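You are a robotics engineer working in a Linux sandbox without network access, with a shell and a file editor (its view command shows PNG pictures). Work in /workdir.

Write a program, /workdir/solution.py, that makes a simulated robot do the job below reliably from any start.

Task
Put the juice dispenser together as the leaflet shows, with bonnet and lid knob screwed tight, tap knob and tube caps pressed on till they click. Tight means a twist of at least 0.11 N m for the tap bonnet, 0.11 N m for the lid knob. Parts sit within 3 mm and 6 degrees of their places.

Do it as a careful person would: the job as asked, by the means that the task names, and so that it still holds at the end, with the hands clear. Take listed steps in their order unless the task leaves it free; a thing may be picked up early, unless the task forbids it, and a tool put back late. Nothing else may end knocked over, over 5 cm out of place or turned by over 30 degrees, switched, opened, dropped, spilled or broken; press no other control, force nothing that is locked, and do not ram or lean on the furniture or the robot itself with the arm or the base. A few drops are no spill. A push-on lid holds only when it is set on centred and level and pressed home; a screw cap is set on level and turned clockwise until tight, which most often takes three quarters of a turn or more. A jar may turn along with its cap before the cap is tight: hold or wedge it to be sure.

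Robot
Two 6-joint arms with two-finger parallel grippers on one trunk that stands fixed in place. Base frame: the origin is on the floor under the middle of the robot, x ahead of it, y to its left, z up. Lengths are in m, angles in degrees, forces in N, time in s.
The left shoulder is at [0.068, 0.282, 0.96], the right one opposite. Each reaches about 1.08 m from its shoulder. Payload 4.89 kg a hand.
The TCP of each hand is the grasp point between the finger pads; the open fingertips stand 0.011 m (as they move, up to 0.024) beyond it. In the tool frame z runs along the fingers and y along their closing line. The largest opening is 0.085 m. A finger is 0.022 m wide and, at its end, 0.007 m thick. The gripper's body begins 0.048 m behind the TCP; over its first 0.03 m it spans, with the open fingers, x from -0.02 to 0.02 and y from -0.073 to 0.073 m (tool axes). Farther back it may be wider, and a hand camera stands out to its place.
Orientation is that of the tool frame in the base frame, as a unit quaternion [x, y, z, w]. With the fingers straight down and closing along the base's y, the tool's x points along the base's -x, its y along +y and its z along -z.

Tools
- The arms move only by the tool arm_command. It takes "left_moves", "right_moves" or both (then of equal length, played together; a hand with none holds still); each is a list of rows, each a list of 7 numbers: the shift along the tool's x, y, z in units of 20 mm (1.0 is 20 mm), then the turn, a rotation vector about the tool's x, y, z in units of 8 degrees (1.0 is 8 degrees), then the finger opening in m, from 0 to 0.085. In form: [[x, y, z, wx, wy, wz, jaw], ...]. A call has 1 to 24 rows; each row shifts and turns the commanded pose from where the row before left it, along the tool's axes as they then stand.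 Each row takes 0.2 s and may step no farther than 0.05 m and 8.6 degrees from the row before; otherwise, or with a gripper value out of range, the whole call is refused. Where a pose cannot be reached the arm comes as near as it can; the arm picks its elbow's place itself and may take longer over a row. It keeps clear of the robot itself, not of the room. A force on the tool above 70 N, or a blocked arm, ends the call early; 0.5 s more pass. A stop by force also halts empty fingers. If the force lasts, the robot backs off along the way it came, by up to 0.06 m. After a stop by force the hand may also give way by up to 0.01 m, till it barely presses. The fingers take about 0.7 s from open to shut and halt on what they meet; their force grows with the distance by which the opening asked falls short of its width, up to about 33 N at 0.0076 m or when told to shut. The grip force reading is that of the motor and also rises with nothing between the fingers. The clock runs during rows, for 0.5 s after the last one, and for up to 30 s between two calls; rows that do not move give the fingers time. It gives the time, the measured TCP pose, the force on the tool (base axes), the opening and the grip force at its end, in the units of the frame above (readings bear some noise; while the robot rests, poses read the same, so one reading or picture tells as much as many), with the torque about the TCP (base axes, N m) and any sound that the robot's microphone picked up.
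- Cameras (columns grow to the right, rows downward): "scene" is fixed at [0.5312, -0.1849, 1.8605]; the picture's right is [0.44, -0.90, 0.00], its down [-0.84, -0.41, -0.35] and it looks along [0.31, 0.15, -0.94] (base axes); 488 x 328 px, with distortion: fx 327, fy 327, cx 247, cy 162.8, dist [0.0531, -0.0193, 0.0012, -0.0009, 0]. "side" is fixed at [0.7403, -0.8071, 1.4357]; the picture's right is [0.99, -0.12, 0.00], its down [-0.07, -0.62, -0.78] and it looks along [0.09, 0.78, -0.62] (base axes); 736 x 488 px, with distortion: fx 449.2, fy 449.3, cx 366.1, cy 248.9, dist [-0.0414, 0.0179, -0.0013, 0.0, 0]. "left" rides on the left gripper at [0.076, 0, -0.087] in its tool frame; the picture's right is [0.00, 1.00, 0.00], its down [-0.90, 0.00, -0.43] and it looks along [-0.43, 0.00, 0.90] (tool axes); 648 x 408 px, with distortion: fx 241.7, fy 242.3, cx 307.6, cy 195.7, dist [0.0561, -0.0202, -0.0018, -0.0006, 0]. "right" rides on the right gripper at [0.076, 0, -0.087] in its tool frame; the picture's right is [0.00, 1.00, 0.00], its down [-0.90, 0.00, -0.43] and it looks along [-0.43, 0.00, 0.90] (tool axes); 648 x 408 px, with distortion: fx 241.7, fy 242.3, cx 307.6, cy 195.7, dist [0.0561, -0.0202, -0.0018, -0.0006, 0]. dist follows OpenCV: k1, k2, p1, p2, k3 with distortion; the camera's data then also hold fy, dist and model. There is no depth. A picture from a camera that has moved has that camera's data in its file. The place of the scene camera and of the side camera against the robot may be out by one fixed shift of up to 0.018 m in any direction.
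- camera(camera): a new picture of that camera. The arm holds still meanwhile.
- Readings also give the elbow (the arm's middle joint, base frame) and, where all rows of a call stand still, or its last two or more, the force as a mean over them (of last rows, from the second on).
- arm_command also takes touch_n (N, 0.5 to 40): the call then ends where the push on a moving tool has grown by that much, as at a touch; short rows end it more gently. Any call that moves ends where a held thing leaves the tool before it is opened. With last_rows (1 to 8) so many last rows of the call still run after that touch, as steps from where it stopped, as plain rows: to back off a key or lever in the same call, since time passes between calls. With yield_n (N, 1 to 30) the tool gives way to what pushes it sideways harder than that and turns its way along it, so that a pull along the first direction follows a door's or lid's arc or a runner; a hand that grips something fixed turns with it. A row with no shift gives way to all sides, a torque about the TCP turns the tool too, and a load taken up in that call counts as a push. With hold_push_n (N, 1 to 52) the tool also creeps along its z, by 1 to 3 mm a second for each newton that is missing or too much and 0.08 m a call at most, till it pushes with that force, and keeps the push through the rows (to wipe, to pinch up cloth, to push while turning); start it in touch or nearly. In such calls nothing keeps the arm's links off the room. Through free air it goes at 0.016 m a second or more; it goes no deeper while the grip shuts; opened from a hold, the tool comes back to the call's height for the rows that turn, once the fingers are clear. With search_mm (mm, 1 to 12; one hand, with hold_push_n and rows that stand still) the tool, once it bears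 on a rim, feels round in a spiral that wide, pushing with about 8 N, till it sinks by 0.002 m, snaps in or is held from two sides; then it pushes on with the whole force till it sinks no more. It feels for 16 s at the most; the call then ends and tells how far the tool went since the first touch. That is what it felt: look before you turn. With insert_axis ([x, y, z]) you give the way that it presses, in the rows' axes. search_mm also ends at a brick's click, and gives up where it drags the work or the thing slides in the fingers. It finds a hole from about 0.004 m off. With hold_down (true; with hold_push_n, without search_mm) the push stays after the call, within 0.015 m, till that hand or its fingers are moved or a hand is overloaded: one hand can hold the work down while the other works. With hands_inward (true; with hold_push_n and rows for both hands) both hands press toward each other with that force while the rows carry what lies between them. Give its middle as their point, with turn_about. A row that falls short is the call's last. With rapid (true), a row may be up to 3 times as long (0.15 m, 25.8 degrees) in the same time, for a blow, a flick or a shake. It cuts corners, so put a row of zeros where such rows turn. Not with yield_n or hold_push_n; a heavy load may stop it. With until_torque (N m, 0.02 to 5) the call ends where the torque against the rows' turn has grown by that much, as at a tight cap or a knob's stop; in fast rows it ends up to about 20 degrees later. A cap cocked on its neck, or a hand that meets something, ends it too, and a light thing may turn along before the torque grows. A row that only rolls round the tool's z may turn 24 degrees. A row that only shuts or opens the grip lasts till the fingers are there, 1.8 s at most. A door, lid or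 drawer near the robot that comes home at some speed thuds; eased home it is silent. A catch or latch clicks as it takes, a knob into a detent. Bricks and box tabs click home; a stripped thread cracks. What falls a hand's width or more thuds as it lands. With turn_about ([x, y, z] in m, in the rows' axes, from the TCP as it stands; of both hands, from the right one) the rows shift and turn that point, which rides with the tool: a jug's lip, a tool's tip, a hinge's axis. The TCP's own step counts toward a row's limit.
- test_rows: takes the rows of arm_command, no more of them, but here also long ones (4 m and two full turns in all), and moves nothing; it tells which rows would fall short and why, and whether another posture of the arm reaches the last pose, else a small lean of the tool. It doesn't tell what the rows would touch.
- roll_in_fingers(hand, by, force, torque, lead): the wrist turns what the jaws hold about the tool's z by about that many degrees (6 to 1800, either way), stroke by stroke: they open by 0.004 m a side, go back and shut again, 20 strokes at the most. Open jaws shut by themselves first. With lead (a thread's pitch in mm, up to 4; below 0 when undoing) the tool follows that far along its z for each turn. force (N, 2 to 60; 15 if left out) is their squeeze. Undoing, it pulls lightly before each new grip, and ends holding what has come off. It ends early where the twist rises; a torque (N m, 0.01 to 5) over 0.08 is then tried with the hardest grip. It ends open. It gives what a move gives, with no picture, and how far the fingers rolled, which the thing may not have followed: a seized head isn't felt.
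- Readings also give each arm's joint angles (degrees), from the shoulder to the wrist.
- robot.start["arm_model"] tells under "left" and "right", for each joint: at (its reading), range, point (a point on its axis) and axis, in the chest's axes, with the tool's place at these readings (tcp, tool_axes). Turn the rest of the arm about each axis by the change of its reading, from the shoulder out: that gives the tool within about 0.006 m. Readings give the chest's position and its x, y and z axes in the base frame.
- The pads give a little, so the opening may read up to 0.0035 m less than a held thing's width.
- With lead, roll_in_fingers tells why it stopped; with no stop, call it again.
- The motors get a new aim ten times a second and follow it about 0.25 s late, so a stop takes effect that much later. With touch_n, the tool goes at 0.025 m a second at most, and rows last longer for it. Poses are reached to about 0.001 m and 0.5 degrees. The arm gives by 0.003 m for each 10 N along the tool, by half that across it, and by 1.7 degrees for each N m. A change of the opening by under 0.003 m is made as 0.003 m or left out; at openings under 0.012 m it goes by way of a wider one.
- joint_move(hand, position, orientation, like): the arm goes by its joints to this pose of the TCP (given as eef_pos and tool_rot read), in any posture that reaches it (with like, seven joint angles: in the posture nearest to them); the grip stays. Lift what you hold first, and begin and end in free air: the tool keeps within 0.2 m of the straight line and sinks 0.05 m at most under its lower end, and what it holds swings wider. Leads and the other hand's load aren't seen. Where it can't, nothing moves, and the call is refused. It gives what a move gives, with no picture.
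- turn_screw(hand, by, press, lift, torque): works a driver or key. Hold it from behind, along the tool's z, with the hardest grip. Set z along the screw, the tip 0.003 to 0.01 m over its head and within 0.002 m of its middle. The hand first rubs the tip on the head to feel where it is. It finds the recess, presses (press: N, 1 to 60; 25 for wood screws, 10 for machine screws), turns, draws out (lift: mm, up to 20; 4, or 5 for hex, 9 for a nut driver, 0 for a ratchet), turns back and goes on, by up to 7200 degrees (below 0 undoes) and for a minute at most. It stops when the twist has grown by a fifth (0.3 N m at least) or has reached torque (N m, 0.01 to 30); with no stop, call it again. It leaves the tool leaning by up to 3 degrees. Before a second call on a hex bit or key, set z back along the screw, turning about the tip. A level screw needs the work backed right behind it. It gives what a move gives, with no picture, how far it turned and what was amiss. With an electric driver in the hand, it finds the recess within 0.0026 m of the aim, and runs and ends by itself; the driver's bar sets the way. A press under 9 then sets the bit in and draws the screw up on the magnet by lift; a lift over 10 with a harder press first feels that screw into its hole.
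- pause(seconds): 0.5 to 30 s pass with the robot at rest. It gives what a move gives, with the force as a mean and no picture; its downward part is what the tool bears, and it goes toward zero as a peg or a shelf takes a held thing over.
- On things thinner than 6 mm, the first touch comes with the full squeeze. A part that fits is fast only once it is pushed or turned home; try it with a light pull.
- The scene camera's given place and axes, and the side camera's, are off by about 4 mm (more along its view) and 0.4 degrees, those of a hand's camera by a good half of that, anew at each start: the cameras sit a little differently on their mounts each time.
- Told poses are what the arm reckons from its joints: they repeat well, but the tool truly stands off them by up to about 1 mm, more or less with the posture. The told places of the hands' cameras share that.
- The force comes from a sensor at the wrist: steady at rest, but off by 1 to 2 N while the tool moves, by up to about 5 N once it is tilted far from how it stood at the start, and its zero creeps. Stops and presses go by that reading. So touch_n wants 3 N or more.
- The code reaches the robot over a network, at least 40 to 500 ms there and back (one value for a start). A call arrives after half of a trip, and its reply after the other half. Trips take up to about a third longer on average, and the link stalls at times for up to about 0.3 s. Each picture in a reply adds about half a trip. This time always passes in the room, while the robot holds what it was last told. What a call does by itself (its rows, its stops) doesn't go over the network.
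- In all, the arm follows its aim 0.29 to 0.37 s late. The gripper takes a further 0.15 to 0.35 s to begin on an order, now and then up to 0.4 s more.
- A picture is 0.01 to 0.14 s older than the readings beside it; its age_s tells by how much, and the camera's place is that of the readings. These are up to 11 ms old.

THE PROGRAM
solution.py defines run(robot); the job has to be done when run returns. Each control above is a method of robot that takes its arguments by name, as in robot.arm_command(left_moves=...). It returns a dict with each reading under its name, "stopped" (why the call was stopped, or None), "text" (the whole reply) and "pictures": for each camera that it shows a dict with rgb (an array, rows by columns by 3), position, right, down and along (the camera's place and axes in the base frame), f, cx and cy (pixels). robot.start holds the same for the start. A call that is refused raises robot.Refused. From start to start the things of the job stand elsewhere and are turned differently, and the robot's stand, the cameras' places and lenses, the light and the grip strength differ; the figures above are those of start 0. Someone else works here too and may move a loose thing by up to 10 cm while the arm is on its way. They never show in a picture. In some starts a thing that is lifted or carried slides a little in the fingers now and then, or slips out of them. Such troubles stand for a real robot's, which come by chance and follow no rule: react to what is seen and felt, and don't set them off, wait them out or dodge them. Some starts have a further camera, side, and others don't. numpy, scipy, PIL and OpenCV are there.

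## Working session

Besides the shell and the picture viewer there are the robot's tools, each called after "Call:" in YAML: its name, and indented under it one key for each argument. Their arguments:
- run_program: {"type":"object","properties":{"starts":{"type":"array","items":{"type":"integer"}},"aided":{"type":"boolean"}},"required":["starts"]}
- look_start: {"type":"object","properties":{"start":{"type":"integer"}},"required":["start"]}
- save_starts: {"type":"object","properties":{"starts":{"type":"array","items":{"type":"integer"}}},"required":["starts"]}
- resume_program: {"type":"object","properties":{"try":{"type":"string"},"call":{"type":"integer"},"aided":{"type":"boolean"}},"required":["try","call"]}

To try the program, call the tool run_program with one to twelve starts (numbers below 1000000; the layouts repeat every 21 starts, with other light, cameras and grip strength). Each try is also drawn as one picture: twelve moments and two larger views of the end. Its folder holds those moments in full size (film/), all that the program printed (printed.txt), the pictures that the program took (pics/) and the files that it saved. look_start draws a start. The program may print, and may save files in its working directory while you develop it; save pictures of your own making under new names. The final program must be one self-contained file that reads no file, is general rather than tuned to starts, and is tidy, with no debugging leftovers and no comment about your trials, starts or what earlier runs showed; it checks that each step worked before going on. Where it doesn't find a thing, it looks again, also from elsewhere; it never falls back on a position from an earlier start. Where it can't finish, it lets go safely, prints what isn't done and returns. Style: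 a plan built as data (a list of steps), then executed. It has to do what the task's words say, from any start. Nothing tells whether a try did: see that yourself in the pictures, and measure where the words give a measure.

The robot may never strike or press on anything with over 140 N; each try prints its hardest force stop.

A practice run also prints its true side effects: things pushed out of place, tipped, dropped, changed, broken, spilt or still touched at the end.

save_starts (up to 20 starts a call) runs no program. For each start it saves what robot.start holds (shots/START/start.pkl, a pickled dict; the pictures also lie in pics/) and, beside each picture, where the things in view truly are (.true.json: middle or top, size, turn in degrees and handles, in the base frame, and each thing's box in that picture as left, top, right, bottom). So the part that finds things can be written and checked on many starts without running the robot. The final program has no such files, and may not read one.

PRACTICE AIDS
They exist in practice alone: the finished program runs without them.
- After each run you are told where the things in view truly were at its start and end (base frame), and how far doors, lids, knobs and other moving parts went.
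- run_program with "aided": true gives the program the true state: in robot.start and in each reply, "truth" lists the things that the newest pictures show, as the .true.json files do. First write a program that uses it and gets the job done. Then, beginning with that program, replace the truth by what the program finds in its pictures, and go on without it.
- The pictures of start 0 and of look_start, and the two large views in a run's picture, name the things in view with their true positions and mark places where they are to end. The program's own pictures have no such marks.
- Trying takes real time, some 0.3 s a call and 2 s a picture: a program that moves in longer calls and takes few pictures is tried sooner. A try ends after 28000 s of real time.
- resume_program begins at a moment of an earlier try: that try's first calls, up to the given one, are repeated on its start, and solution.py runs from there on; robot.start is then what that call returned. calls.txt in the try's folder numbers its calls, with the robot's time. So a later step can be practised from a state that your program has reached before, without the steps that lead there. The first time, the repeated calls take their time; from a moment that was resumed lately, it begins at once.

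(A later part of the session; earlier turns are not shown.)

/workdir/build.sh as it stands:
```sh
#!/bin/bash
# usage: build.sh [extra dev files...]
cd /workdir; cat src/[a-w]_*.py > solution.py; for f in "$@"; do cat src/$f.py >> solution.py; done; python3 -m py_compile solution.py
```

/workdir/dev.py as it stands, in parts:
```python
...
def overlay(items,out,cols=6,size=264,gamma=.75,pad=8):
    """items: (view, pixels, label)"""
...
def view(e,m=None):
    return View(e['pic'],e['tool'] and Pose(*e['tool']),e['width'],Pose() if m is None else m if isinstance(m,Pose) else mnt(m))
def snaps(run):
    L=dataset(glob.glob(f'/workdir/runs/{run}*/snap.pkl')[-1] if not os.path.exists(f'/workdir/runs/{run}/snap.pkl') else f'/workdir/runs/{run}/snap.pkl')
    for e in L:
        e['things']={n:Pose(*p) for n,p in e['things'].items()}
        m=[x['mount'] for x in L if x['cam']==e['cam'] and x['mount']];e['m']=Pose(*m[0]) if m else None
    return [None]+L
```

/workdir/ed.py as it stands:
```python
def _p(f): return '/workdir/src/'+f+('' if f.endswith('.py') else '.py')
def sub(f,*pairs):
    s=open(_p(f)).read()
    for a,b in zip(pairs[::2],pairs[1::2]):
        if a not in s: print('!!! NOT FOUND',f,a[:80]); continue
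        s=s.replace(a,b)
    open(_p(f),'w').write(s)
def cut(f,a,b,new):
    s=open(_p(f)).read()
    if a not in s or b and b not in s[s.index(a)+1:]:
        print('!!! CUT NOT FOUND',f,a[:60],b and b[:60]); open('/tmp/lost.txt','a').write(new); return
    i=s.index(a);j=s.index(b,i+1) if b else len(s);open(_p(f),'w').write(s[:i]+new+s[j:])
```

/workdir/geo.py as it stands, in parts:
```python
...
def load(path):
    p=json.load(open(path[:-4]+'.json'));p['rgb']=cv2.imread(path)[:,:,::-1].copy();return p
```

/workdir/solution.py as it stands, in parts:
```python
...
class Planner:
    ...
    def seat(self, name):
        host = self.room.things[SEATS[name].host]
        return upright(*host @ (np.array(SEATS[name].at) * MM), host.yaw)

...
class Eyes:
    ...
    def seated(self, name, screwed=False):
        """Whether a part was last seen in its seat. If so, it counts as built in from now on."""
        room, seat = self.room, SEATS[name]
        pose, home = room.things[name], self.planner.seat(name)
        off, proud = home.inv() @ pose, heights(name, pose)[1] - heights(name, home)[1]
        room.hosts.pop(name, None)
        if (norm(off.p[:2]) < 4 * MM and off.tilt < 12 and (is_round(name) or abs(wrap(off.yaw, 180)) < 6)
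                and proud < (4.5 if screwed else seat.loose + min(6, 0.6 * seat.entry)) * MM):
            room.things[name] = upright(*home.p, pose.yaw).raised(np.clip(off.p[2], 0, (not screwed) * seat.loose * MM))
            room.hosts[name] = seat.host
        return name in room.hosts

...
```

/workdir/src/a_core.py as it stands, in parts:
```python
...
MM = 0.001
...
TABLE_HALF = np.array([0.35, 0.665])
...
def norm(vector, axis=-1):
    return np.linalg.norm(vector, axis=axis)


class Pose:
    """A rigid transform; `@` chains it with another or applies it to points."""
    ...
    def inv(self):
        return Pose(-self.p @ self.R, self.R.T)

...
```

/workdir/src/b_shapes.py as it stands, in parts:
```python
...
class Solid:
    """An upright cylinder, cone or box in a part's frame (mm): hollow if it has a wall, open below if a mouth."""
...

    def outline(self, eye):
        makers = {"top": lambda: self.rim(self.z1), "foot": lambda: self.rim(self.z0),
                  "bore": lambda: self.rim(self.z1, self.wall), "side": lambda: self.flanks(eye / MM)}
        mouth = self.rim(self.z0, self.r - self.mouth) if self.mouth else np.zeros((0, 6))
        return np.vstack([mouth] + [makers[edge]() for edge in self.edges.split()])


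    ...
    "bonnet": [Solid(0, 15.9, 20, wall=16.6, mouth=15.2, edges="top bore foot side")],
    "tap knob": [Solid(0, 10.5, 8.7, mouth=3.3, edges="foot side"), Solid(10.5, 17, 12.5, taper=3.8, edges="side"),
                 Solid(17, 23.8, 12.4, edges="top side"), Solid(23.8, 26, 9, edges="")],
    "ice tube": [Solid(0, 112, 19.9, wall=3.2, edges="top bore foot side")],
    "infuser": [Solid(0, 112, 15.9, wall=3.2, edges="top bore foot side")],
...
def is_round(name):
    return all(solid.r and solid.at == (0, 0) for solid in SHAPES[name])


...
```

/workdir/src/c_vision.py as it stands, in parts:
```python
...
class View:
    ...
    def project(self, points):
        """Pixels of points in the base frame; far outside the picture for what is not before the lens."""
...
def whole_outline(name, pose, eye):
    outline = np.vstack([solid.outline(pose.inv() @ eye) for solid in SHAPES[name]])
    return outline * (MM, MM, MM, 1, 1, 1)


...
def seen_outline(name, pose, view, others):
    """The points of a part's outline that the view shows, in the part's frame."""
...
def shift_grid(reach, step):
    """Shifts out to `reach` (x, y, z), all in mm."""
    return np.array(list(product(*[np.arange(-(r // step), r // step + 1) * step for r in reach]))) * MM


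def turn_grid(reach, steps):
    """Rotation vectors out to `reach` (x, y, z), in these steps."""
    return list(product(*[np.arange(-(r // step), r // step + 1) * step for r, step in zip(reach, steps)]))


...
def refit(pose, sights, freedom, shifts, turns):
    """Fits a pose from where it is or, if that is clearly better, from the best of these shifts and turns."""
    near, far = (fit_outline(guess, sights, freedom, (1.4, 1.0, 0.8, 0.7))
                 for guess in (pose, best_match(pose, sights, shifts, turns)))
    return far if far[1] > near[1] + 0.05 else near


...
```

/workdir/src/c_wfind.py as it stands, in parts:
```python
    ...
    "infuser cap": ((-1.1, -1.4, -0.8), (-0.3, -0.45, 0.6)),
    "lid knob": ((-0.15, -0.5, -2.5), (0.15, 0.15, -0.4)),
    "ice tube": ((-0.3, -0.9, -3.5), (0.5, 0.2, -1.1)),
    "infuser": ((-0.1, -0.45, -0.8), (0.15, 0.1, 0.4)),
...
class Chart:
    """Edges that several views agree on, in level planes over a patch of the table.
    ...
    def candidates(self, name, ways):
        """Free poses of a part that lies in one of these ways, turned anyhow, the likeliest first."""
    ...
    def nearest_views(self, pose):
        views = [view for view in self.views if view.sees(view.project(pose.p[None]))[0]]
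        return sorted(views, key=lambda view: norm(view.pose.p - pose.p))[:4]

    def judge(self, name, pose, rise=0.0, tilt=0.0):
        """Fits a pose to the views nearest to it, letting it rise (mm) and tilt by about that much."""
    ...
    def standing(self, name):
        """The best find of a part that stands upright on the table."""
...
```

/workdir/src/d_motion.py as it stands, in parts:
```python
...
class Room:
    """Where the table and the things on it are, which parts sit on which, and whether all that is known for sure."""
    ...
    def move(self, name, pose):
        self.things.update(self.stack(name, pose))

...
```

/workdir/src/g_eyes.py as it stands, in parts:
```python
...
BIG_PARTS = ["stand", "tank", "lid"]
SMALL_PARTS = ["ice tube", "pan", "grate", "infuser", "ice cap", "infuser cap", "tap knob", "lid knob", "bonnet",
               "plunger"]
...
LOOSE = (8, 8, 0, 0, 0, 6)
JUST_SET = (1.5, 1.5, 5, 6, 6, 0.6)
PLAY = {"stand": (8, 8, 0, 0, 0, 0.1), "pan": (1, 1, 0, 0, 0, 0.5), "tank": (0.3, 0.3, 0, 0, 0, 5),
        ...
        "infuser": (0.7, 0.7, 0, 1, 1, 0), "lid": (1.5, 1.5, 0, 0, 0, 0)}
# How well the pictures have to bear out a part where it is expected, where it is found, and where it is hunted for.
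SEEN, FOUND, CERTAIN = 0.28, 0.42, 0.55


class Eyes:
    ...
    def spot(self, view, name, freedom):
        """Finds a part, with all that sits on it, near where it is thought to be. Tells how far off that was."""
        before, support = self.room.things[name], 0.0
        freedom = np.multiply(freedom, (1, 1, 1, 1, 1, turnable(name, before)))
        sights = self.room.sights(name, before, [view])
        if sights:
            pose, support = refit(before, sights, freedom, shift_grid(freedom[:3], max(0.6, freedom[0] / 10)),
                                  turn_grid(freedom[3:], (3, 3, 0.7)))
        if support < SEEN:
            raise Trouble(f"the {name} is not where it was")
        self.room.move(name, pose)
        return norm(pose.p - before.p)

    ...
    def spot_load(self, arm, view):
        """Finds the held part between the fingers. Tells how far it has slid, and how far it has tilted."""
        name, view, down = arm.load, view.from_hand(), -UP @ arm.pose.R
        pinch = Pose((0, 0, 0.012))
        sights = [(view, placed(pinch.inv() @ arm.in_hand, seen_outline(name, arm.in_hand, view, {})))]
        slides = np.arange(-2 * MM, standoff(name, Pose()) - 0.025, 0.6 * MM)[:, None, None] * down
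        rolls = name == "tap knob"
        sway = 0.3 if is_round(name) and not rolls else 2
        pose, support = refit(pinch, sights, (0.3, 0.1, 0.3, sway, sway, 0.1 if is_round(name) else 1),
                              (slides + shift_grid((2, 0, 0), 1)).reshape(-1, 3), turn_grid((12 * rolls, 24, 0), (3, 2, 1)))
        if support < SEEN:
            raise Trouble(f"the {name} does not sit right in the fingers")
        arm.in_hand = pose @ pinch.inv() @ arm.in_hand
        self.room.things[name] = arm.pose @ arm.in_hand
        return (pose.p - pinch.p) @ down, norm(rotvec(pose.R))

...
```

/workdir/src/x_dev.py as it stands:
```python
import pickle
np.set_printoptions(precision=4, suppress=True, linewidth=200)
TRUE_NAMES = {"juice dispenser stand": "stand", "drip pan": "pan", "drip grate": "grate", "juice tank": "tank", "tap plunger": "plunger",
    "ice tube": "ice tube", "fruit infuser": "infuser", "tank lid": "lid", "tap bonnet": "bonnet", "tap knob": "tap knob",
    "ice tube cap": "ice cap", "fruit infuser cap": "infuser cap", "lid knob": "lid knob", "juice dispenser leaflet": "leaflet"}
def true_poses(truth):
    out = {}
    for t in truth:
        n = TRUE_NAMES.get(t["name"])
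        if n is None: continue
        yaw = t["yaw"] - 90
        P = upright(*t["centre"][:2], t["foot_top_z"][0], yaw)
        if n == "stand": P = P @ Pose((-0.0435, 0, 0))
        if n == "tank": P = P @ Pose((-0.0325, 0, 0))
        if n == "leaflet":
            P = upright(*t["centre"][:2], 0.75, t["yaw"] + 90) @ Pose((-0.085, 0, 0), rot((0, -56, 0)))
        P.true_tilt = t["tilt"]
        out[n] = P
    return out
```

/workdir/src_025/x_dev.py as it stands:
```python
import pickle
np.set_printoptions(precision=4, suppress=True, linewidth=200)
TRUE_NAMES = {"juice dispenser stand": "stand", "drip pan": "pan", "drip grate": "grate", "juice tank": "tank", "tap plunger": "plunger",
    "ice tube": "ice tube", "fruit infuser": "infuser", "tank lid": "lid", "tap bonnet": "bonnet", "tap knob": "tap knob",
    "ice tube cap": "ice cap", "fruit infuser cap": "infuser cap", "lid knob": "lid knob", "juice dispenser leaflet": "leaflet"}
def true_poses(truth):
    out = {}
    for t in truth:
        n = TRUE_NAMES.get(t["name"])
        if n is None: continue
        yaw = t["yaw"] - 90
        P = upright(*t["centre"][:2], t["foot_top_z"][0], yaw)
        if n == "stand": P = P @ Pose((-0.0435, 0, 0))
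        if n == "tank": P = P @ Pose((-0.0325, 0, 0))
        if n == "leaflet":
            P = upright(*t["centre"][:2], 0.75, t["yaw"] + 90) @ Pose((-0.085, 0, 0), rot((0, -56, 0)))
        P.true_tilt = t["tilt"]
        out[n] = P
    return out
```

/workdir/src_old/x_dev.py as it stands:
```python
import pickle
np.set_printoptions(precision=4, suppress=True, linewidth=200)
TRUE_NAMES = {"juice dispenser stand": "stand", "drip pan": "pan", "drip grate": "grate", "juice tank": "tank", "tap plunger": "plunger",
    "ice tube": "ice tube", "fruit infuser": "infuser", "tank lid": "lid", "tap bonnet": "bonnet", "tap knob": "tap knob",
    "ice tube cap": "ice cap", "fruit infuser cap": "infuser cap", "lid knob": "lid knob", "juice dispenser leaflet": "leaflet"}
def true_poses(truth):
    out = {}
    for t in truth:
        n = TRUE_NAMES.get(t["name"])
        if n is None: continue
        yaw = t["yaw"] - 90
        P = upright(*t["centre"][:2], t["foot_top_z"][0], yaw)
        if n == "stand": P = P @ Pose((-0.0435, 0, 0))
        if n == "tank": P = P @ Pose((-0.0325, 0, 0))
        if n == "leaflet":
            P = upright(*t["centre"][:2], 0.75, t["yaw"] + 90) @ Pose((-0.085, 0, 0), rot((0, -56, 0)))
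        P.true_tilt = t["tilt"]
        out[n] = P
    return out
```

```bash
cd /workdir; python3 - <<'EOF'
from ed import *
cut('b_shapes','    "tap knob": [Solid','    "ice tube": [Solid','''    "tap knob": [Solid(0, 10.5, 8.7, mouth=3.3, edges="foot side"), Solid(10.5, 16, 12.5, taper=3.8, edges="side"),
                 Solid(16, 23.8, 12.3, edges="side"), Solid(23.8, 25.9, 11.3, edges="top")],
''')
sub('g_eyes','''        rolls = name == "tap knob"
        sway = 0.3 if is_round(name) and not rolls else 2
''','''        roll = 12 if name == "tap knob" else 0 if is_round(name) else 2.5
        sway = 2 if roll else 0.3
''','''                              (slides + shift_grid((2, 0, 0), 1)).reshape(-1, 3), turn_grid((12 * rolls, 24, 0), (3, 2, 1)))
        if support < SEEN:''','''                              (slides + shift_grid((2, 0, 0), 1)).reshape(-1, 3),
                              turn_grid((roll, 24, 0), (max(roll / 5, 0.5), 2, 1)))
        if support < least_support(name):''','''        if support < SEEN:''','''        if support < least_support(name):''',
'''# How well the pictures have to bear out a part where it is expected, where it is found, and where it is hunted for.
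SEEN, FOUND, CERTAIN = 0.28, 0.42, 0.55
''','''# How well the pictures have to bear out a part for it to count as found, and for a hunt to end at once.
FOUND, CERTAIN = 0.42, 0.55


def least_support(name):
    """The clear tank shows only faint edges, also when it is on the stand."""
    return 0.23 if name in ("stand", "tank") else FOUND
''')
EOF
OMP_NUM_THREADS=1 timeout 570 python3 -u t9.py "025_*" | cut -c1-150 ; python3 - <<'EOF'
import pickle,numpy as np
np.set_printoptions(suppress=True,linewidth=200)
for r in pickle.load(open('/workdir/v/t9.pkl','rb')):
    if r[0]=='load' and (abs(r[8])>2 or abs(r[9]-r[10])>2): print(r[1],r[2][-2:],r[3],np.round(r[4],2),np.round(r[6:],1))
EOF
grep -h "spot " runs/025_*/log.txt | sed 's/.*spot //' | python3 -c "
import sys,re,collections
d=collections.defaultdict(list)
for l in sys.stdin:
    m=re.match(r'([a-z ]+) (\d\.\d+) moved',l)
    if m: d[m[1]].append(float(m[2]))
print({k:sorted(v)[:3] for k,v in d.items()})"
```

```text
025_start65 72 place the tap knob seat the tap knob is not where it was 0.36
NOT SEATED 025_start71 25 pan [ 0.9  0.1 -0.   0.5 -0.   5.6  5.   4.8] [-2.0761 -0.3647  2.1222]
NOT SEATED 025_start80 43 tap knob [ 0.7  0.2 -2.5  1.2  4.6  1.7  0.   7. ] [0.9391 0.1197 6.6956]
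('load', 'bonnet') 21 sup min 0.59 t 0.0 | xy rms 0.9 max 1.9 z -0.9..0.7 tilt err rms 0.5 max 1.2 | last -0.3..0.2
('load', 'grate') 20 sup min 0.58 t 0.3 | xy rms 1.1 max 1.9 z -1.4..0.4 tilt err rms 0.6 max 1.1 | last -0.2..0.1
('load', 'ice cap') 21 sup min 0.64 t 0.0 | xy rms 0.8 max 1.4 z -1.1..0.6 tilt err rms 0.8 max 2.0 | last -0.2..0.2
('load', 'ice tube') 27 sup min 0.67 t 0.1 | xy rms 0.9 max 1.6 z -1.3..0.5 tilt err rms 0.4 max 0.8 | last -0.6..1.3
('load', 'infuser') 19 sup min 0.62 t 0.1 | xy rms 0.9 max 1.7 z -0.9..0.9 tilt err rms 0.3 max 0.5 | last -0.2..0.4
('load', 'infuser cap') 26 sup min 0.63 t 0.0 | xy rms 0.9 max 1.6 z -2.5..0.6 tilt err rms 69.9 max 179.1 | last -0.8..2.9
('load', 'lid') 32 sup min 0.59 t 0.1 | xy rms 1.0 max 2.1 z -1.2..1.3 tilt err rms 0.3 max 0.7 | last -0.8..3.9
('load', 'lid knob') 16 sup min 0.62 t 0.0 | xy rms 0.9 max 1.5 z -0.7..0.9 tilt err rms 0.5 max 1.0 | last -0.1..0.1
('load', 'pan') 24 sup min 0.76 t 0.2 | xy rms 0.8 max 1.6 z -1.2..0.3 tilt err rms 0.5 max 1.0 | last -0.1..0.1
('load', 'plunger') 25 sup min 0.52 t 0.0 | xy rms 1.1 max 2.3 z -2.3..1.6 tilt err rms 0.5 max 1.0 | last -2.0..17.2
('load', 'tank') 27 sup min 0.35 t 2.0 | xy rms 1.0 max 2.0 z -1.9..1.1 tilt err rms 0.4 max 0.7 | last -2.7..3.1
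('load', 'tap knob') 27 sup min 0.67 t 0.2 | xy rms 1.2 max 2.6 z -3.4..0.4 tilt err rms 2.4 max 5.3 | last -0.2..4.0
('seat', 'bonnet') 34 sup min 0.85 t 0.2 | xy rms 0.9 max 2.0 z -0.1..3.3 tilt err rms 0.6 max 1.1 | last 0.0..9.5
('seat', 'grate') 10 sup min 0.77 t 0.2 | xy rms 1.2 max 2.2 z -1.7..0.6 tilt err rms 0.9 max 1.9 | last -0.6..1.4
('seat', 'ice cap') 25 sup min 0.81 t 0.3 | xy rms 0.9 max 1.6 z -1.3..0.9 tilt err rms 2.0 max 3.2 | last 0.6..3.5
('seat', 'ice tube') 10 sup min 0.82 t 0.3 | xy rms 1.0 max 1.5 z -1.3..0.3 tilt err rms 0.3 max 0.6 | last -1.3..0.4
('seat', 'infuser') 8 sup min 0.67 t 0.3 | xy rms 0.8 max 1.3 z -0.2..1.1 tilt err rms 0.4 max 0.6 | last -0.0..1.1
('seat', 'infuser cap') 21 sup min 0.72 t 0.3 | xy rms 1.1 max 2.1 z -2.2..1.6 tilt err rms 2.0 max 3.4 | last -1.1..3.5
('seat', 'lid') 7 sup min 0.64 t 0.3 | xy rms 1.2 max 2.5 z -0.7..1.2 tilt err rms 0.4 max 0.6 | last -0.6..1.3
('seat', 'lid knob') 19 sup min 0.66 t 0.3 | xy rms 1.0 max 1.7 z -1.9..-0.2 tilt err rms 2.7 max 7.9 | last -0.7..3.4
('seat', 'pan') 10 sup min 0.82 t 0.2 | xy rms 0.7 max 1.2 z -0.6..0.1 tilt err rms 0.4 max 0.7 | last -0.4..4.8
('seat', 'plunger') 10 sup min 0.76 t 0.2 | xy rms 0.9 max 1.3 z -3.2..0.8 tilt err rms 0.6 max 0.9 | last -2.8..1.2
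('seat', 'tank') 10 sup min 0.50 t 0.6 | xy rms 0.8 max 1.5 z -0.3..1.4 tilt err rms 0.2 max 0.3 | last -0.5..1.0
('seat', 'tap knob') 25 sup min 0.68 t 0.2 | xy rms 1.4 max 2.8 z -3.8..4.6 tilt err rms 1.3 max 3.7 | last -2.1..7.0
tap knob 63 17 0.84 [ 0.6  0.4 -2.6  0.6  0.   2.1]
tap knob 63 71 0.74 [ 0.9  0.4 -1.5  2.7  0.   2.8]
tap knob 65 56 0.83 [ 0.2 -0.7 -1.6  5.2  0.   2.8]
tap knob 65 70 0.8 [ 1.7  0.4 -0.7  4.5  0.   1.1]
infuser cap 65 143 0.68 [ 1.2 -0.5 -2.5 11.8  0.   2.9]
tap knob 68 82 0.74 [ 0.5 -0.7 -2.   0.8  0.  -0.2]
ice cap 68 133 0.8 [-0.  -0.  -0.2  2.   0.  -0.2]
infuser cap 68 152 0.8 [  0.2  -0.1   0.4   2.1 179.    0.3]
infuser cap 68 153 0.81 [ -0.7  -0.6  -0.2   1.3 180.   -0.1]
infuser cap 68 167 0.85 [ -0.3  -0.6   0.5   2.  180.   -0.8]
infuser cap 68 168 0.82 [ -0.   -0.8   0.5   0.9 180.    0. ]
tap knob 69 71 0.74 [ 0.3 -0.9 -1.5  5.3  0.   3.3]
plunger 70 42 0.76 [ 1.2  0.  -2.3  0.1  0.   1.7]
tap knob 71 62 0.75 [ 2.6  0.5 -1.7  4.4  0.   2.8]
tap knob 78 68 0.78 [-0.9 -1.2 -2.   2.8  0.   2.3]
tap knob 78 69 0.79 [-0.1 -1.3 -3.4  9.8 10.   2.8]
tap knob 78 84 0.77 [ 0.6 -0.7 -3.2  1.1  0.   4. ]
tap knob 79 85 0.74 [ 1.7 -1.9 -2.9  2.9  0.   2.9]
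tap knob 79 86 0.81 [ 1.9 -1.5 -2.3  5.1  0.   3.4]
{'tank': [0.37, 0.37, 0.38], 'tap knob': [0.43, 0.71, 0.71], 'stand': [0.38, 0.42, 0.42], 'pan': [0.66, 0.74, 0.78], 'grate': [0.65, 0.66, 0.66], 'plunger': [0.43, 0.63, 0.64], 'bonnet': [0.7, 0.77, 0.83], 'ice tube': [0.73, 0.74, 0.77], 'infuser': [0.6, 0.64, 0.65], 'ice cap': [0.78, 0.79, 0.79], 'lid': [0.52, 0.6, 0.61], 'infuser cap': [0.7, 0.71, 0.72], 'lid knob': [0.62, 0.65, 0.65]}
```

```bash
cd /workdir; python3 - <<'EOF'
from ed import *
sub('g_eyes','''0.6 * MM)[:, None, None] * down''','''0.6 * MM)[:, None] * down''',
'''0.1 if is_round(name) else 1),
                              (slides + shift_grid((2, 0, 0), 1)).reshape(-1, 3),
                              turn_grid(''','''0.1 if is_round(name) else 1),
                              slides, turn_grid(''','JUST_SET = (1.5, 1.5, 5, 6, 6, 0.6)','JUST_SET = (0.6, 0.6, 5, 6, 6, 0.6)')
sub('c_vision','near[1] + 0.05','near[1] + 0.08')
EOF
cat > t9b.py <<'EOF'
import pickle,numpy as np
np.set_printoptions(suppress=True,linewidth=200)
for r in pickle.load(open('/workdir/v/t9.pkl','rb')):
    if r[0]=='load' and (abs(r[8])>2 or abs(r[9]-r[10])>2): print(r[1],r[2][-2:],r[3],np.round(r[4],2),np.round(r[6:],1))
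EOF
OMP_NUM_THREADS=1 timeout 570 python3 -u t9.py "025_*" | cut -c1-150 | grep -v "^('load', '[bgilp]"; python3 t9b.py
```

```text
025_start65 72 place the tap knob seat the tap knob is not where it was 0.37
NOT SEATED 025_start71 25 pan [ 0.9  0.1  0.1  0.5 -0.2  5.7  5.   4.8] [-2.1868 -0.4064  1.9988]
('load', 'tank') 27 sup min 0.35 t 0.3 | xy rms 1.0 max 2.0 z -2.7..1.4 tilt err rms 0.4 max 0.8 | last -2.7..3.1
('load', 'tap knob') 27 sup min 0.62 t 0.1 | xy rms 1.0 max 2.0 z -2.0..1.3 tilt err rms 1.2 max 3.2 | last -0.2..2.1
('seat', 'bonnet') 34 sup min 0.80 t 0.2 | xy rms 0.9 max 2.2 z -1.1..2.3 tilt err rms 1.1 max 3.4 | last -0.1..8.7
('seat', 'grate') 10 sup min 0.77 t 0.2 | xy rms 1.2 max 2.2 z -1.7..0.5 tilt err rms 0.8 max 1.7 | last -0.6..1.3
('seat', 'ice cap') 25 sup min 0.76 t 0.3 | xy rms 0.9 max 1.9 z -1.8..0.6 tilt err rms 2.0 max 3.4 | last -0.0..3.3
('seat', 'ice tube') 10 sup min 0.82 t 0.2 | xy rms 1.0 max 1.4 z -1.3..0.2 tilt err rms 0.3 max 0.6 | last -1.2..0.4
('seat', 'infuser') 8 sup min 0.67 t 0.2 | xy rms 0.8 max 1.2 z -0.2..1.0 tilt err rms 0.4 max 0.6 | last -0.1..1.1
('seat', 'infuser cap') 21 sup min 0.63 t 0.3 | xy rms 1.1 max 2.4 z -3.8..1.0 tilt err rms 2.3 max 4.8 | last -1.2..3.7
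('seat', 'lid') 7 sup min 0.64 t 0.3 | xy rms 1.2 max 2.5 z -0.8..1.2 tilt err rms 0.4 max 0.6 | last -0.6..1.3
('seat', 'lid knob') 19 sup min 0.65 t 0.3 | xy rms 0.9 max 1.7 z -1.8..-0.2 tilt err rms 2.1 max 7.7 | last -0.4..3.4
('seat', 'pan') 10 sup min 0.82 t 0.1 | xy rms 0.7 max 1.1 z -0.7..0.0 tilt err rms 0.4 max 0.7 | last -0.4..4.8
('seat', 'plunger') 10 sup min 0.75 t 0.1 | xy rms 0.7 max 1.4 z -3.2..1.2 tilt err rms 0.6 max 1.0 | last -2.8..1.6
('seat', 'tank') 10 sup min 0.50 t 0.4 | xy rms 0.8 max 1.5 z -0.4..1.3 tilt err rms 0.2 max 0.3 | last -0.6..0.9
('seat', 'tap knob') 25 sup min 0.68 t 0.2 | xy rms 1.4 max 3.3 z -5.4..5.0 tilt err rms 1.1 max 2.6 | last -3.9..5.3
tap knob 63 71 0.66 [-0.1 -0.1  1.3  2.5  0.  -0. ]
tank 65 27 0.59 [ 0.6 -1.9 -2.7  0.4  1.   3. ]
tap knob 68 82 0.68 [ 0.1 -0.5 -2.   1.9  0.  -0.2]
ice cap 68 133 0.8 [-0.  -0.  -0.2  2.   0.  -0.2]
infuser cap 68 152 0.74 [ -0.1  -0.1   0.7   0.2 179.   -0. ]
infuser cap 68 153 0.81 [ -0.7  -0.6  -0.2   1.3 180.   -0.1]
infuser cap 68 167 0.85 [ -0.3  -0.6   0.5   2.  180.   -0.8]
infuser cap 68 168 0.82 [ -0.   -0.8   0.5   0.9 180.    0. ]
tank 69 43 0.59 [ 0.  -0.5 -2.   0.4  1.  -0.5]
tap knob 69 71 0.71 [-0.8 -0.1 -0.3  2.1  0.   2.1]
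infuser cap 78 124 0.77 [-1.8 -0.8  0.3  4.   0.  -0.3]
tap knob 79 86 0.64 [ 0.3 -0.8  1.1  3.2  0.   0. ]
```

```bash
cd /workdir; cat > t11.py <<'EOF'
# first survey on old pictures
from dev import *
import multiprocessing as mp
def one(run):
    L=snaps(run)[1:];S=[]
    for e in L[1:]:
        if 'sweep' not in e['by']: break
        S.append(e)
    S=S[:12];RAW={TRUE_NAMES.get(t['name']):t for t in S[-1]['truth']};T=true_poses(RAW.values());e=L[len(S)+1]
    room=Room(Pose(*e['table']));room.things['leaflet']=e['things']['leaflet'];t0=time.time()
    C=Chart([view(e,e['m']) for e in S],room,room.table,TABLE_HALF+.03,{});o=[]
    for n in BIG_PARTS+SMALL_PARTS:
        f=C.standing(n);room.move(n,f.pose);d=norm(f.pose.p-T[n].p)/MM
        o.append('%.2f'%f.merit+(' %s!%.0f'%(n,d) if d>3 else ''))
    return '%s %.0fs '%(run,time.time()-t0)+' '.join(o)
if __name__=='__main__':
  cv2.setNumThreads(1)
  with mp.Pool(2) as p:
    for o in p.imap(one,[os.path.basename(d) for d in sorted(glob.glob('runs/'+sys.argv[1]))]): print(o,flush=True)
EOF
OMP_NUM_THREADS=1 timeout 570 python3 -u t11.py "02[56]_*"; python3 - <<'EOF'
import pickle,numpy as np
np.set_printoptions(suppress=True,linewidth=200)
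for r in pickle.load(open('/workdir/v/t9.pkl','rb')):
    if r[0]=='seat' and (abs(r[8])>2.5): print(r[1],r[2][-2:],r[3],np.round(r[4],2),np.round(r[6:],1))
EOF
```

```text
025_start63 13s 0.69 0.74 0.68 0.82 0.79 0.71 0.81 0.88 0.79 0.72 0.84 0.82 0.73
025_start64 13s 0.73 0.71 0.83 0.74 0.82 0.69 0.77 0.88 0.85 0.81 0.82 0.84 0.73
025_start65 13s 0.67 0.70 0.74 0.87 0.76 0.73 0.82 0.86 0.87 0.83 0.81 0.84 0.71
025_start68 13s 0.72 0.80 0.80 0.87 0.76 0.80 0.72 0.92 0.88 0.78 0.85 0.85 0.78
025_start69 12s 0.71 0.76 0.74 0.81 0.75 0.68 0.77 0.88 0.82 0.78 0.87 0.84 0.75
025_start70 12s 0.72 0.82 0.77 0.87 0.78 0.76 0.80 0.83 0.85 0.77 0.82 0.78 0.77
025_start71 12s 0.57 0.60 0.75 0.63 0.74 0.63 0.67 0.85 0.80 0.75 0.81 0.78 0.65
025_start72 12s 0.69 0.77 0.66 0.87 0.66 0.63 0.76 0.91 0.86 0.79 0.75 0.88 0.75
025_start76 12s 0.71 0.72 0.75 0.74 0.78 0.72 0.78 0.86 0.85 0.83 0.86 0.80 0.82
025_start78 12s 0.67 0.71 0.79 0.77 ice tube!4 0.65 0.73 0.77 0.86 0.82 0.83 0.85 0.81 0.79
025_start79 12s 0.65 0.60 0.73 0.71 0.65 0.65 0.70 0.84 0.79 0.75 0.78 0.78 0.76
025_start80 12s 0.71 0.65 0.76 0.79 0.77 0.80 0.77 0.89 0.84 0.74 0.83 0.84 0.75
026_start84 13s 0.70 0.74 0.74 0.85 0.78 0.78 0.83 0.84 0.82 0.70 0.85 0.83 0.70
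026_start85 12s 0.73 0.73 0.78 0.75 0.81 0.72 0.79 0.91 0.85 0.82 0.82 0.85 0.76
026_start86 12s 0.65 0.77 0.67 0.86 0.67 0.64 0.81 0.91 0.87 0.76 0.59 lid knob!652 0.86 0.83
026_start87 12s 0.71 0.77 0.72 0.86 0.76 0.72 0.78 0.90 0.83 0.75 0.80 0.75 0.76
026_start89 12s 0.69 0.73 0.74 0.83 0.76 0.67 0.69 0.85 0.84 0.79 0.83 0.79 0.73
026_start90 12s 0.68 0.73 0.76 0.75 0.82 0.70 grate!3 0.75 0.85 0.79 0.76 0.85 0.76 0.69
026_start92 11s 0.66 0.75 0.63 0.81 0.67 pan!3 0.64 0.80 0.91 0.84 0.83 0.76 0.87 0.72
026_start94 12s 0.67 0.68 0.68 0.74 0.81 0.75 0.69 0.77 0.77 0.74 0.82 0.75 0.68
tap knob 64 58 0.81 [-0.9  0.   2.8  1.7  0.   5.2]
tap knob 64 59 0.78 [-2.3 -0.6  5.   1.3  0.   5.3]
plunger 65 47 0.8 [ 0.1 -0.7 -3.2  0.7  0.  -2.8]
infuser cap 65 146 0.79 [ 1.1 -0.1 -3.8  3.8  0.  -0.7]
tap knob 68 83 0.74 [ 2.5 -2.2 -5.4  2.6  0.  -3.9]
tap knob 79 89 0.69 [-0.2  0.3  2.6  0.6  0.   4.7]
```

```bash
cd /workdir; cat > t12.py <<'EOF'
from dev import *
L=snaps('026_start86')[1:];S=[e for e in L[1:13]];RAW={TRUE_NAMES.get(t['name']):t for t in S[-1]['truth']};T=true_poses(RAW.values());e=L[len(S)+1]
room=Room(Pose(*e['table']));room.things['leaflet']=e['things']['leaflet']
C=Chart([view(e,e['m']) for e in S],room,room.table,TABLE_HALF+.03,{});n='lid knob'
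for m in BIG_PARTS+SMALL_PARTS[:SMALL_PARTS.index(n)]: room.move(m,T[m])
print(T[n].p,room.table.inv()@T[n].p,e['things'][n].p,{m:P.p[:2].round(2) for m,P in T.items()})
for P in islice(C.candidates(n,[Pose()]),20): print(P.p,round(C.judge(n,P).merit,2))
print(C.judge(n,T[n]));it=[]
for P in (T[n],C.standing(n).pose):
    for v in C.nearest_views(P): it.append((v,v.project(P@whole_outline(n,P,v.pose.p)[::3,:3]),''))
for r,k in (('64',58),('64',59),('68',83),('79',89)):
    L=snaps('025_start'+r);e=L[k];v=view(e,e['m']);P=true_poses(e['truth'])['tap knob'];it.append((v,v.project(P@seen_outline('tap knob',P,v,{})[:,:3]),r))
overlay(it,'v/a.png',cols=4,size=300,pad=20)
EOF
python3 t12.py
```

```text
[ 0.9   -0.179  0.74 ] [-0.0936 -0.429   0.    ] [ 1.0757 -0.1927  0.7401] {'stand': array([0.82, 0.23]), 'pan': array([0.67, 0.02]), 'grate': array([ 0.79, -0.2 ]), 'tank': array([0.82, 0.47]), 'plunger': array([0.72, 0.34]), 'ice tube': array([0.89, 0.61]), 'infuser': array([0.71, 0.63]), 'lid': array([0.84, 0.01]), 'bonnet': array([0.6 , 0.67]), 'tap knob': array([0.61, 0.37]), 'ice cap': array([0.61, 0.57]), 'infuser cap': array([0.88, 0.7 ]), 'lid knob': array([ 0.9 , -0.18]), 'leaflet': array([ 1.04, -0.07])}
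[ 0.9015 -0.1787  0.74  ] 0.33
[0.6994 0.4422 0.74  ] 0.38
[0.6068 0.6666 0.74  ] 0.09
[0.709  0.6335 0.74  ] 0.31
[ 1.0756 -0.1937  0.74  ] 0.45
[ 0.6452 -0.1388  0.74  ] 0.08
[0.8807 0.6098 0.74  ] 0.21
[ 0.6391 -0.1176  0.74  ] 0.08
[ 1.0439 -0.0308  0.74  ] 0.4
[ 0.7791 -0.1984  0.74  ] 0.4
[ 1.1164 -0.194   0.74  ] 0.19
[0.9949 0.1064 0.74  ] 0.14
[1.0052 0.0636 0.74  ] 0.13
[0.6731 0.001  0.74  ] 0.13
[0.6682 0.0368 0.74  ] 0.16
[ 1.1165 -0.1838  0.74  ] 0.16
[ 0.7745 -0.1748  0.74  ] 0.39
[ 0.6307 -0.0642  0.74  ] 0.06
[ 0.6346 -0.0839  0.74  ] 0.07
[0.6731 0.0846 0.74  ] 0.2
Find(pose=<dev.Pose object at 0x7f675922f2f0>, merit=0.32226631011973256, evidence=4.787256675742502)
```

View /workdir/v/a.png

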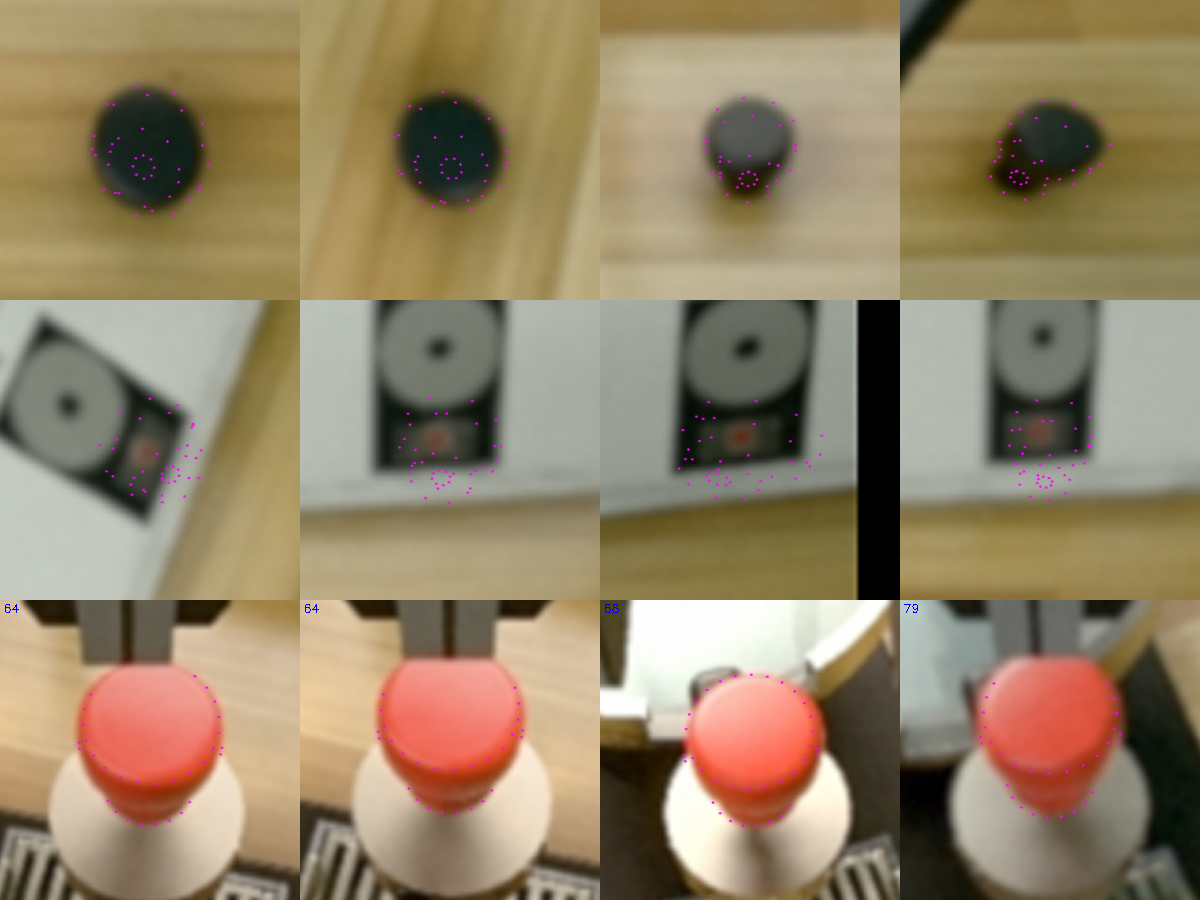

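```bash
cd /workdir; python3 - <<'EOF'
from ed import *
sub('b_shapes','''    def outline(self, eye):
        makers = {"top": lambda: self.rim(self.z1), "foot": lambda: self.rim(self.z0),
''','''    def brow(self, eye):
        """What an eye (mm) sees of a rounded top rim: the stretch that faces away from it."""
        rim = self.rim(self.z1)
        return rim[((rim[:, :2] - self.at) * (rim[:, :2] - eye[:2])).sum(1) > 0]

    def outline(self, eye):
        makers = {"top": lambda: self.rim(self.z1), "brow": lambda: self.brow(eye / MM), "foot": lambda: self.rim(self.z0),
''','Solid(16, 23.8, 12.3, edges="side"), Solid(23.8, 25.9, 11.3, edges="top")','Solid(16, 23.8, 12.4, edges="brow side"), Solid(23.8, 25.7, 11.1, edges="top", opaque=False)')
sub('c_wfind','"lid knob": ((-0.15, -0.5, -2.5), (0.15, 0.15, -0.4))','"lid knob": ((-0.45, -0.5, -3.0), (0.25, 0.25, -0.4))','"ice tube": ((-0.3, -0.9','"ice tube": ((-0.45, -0.9')
EOF
python3 t12.py | tail -1; OMP_NUM_THREADS=1 timeout 570 python3 -u t9.py "025_*" | cut -c1-150 | grep "tap knob"; python3 t9b.py | grep "tap knob"; ./build.sh x_dev z_log
```

```text
Find(pose=<dev.Pose object at 0x7f38c046ae10>, merit=0.7263990909169038, evidence=91.67580454713432)
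025_start65 72 place the tap knob seat the tap knob is not where it was 0.36
('load', 'tap knob') 27 sup min 0.58 t 0.1 | xy rms 1.0 max 2.2 z -0.7..1.7 tilt err rms 1.4 max 3.5 | last -2.0..0.3
('seat', 'tap knob') 25 sup min 0.68 t 0.2 | xy rms 1.4 max 3.0 z -4.5..4.8 tilt err rms 1.1 max 2.2 | last -3.1..5.3
tap knob 63 70 0.73 [-0.5 -0.5  0.5  3.5  0.  -1.5]
tap knob 63 71 0.67 [-0.1 -0.1  1.1  2.6  0.   0.1]
tap knob 69 71 0.65 [-1.3  0.2  1.7  2.7  0.   0. ]
tap knob 79 86 0.71 [ 0.2 -0.7  0.9  3.4  0.   0.1]
```

```bash
cd /workdir; python3 - <<'EOF'
from ed import *
sub('g_eyes','min(6, 0.6 * seat.entry)','min(8, 0.7 * seat.entry)')
EOF
./build.sh x_dev z_log; python3 -m pyflakes solution.py 2>&1 | head; cp -r src src_027
```

```text
python3.13: No module named pyflakes
```

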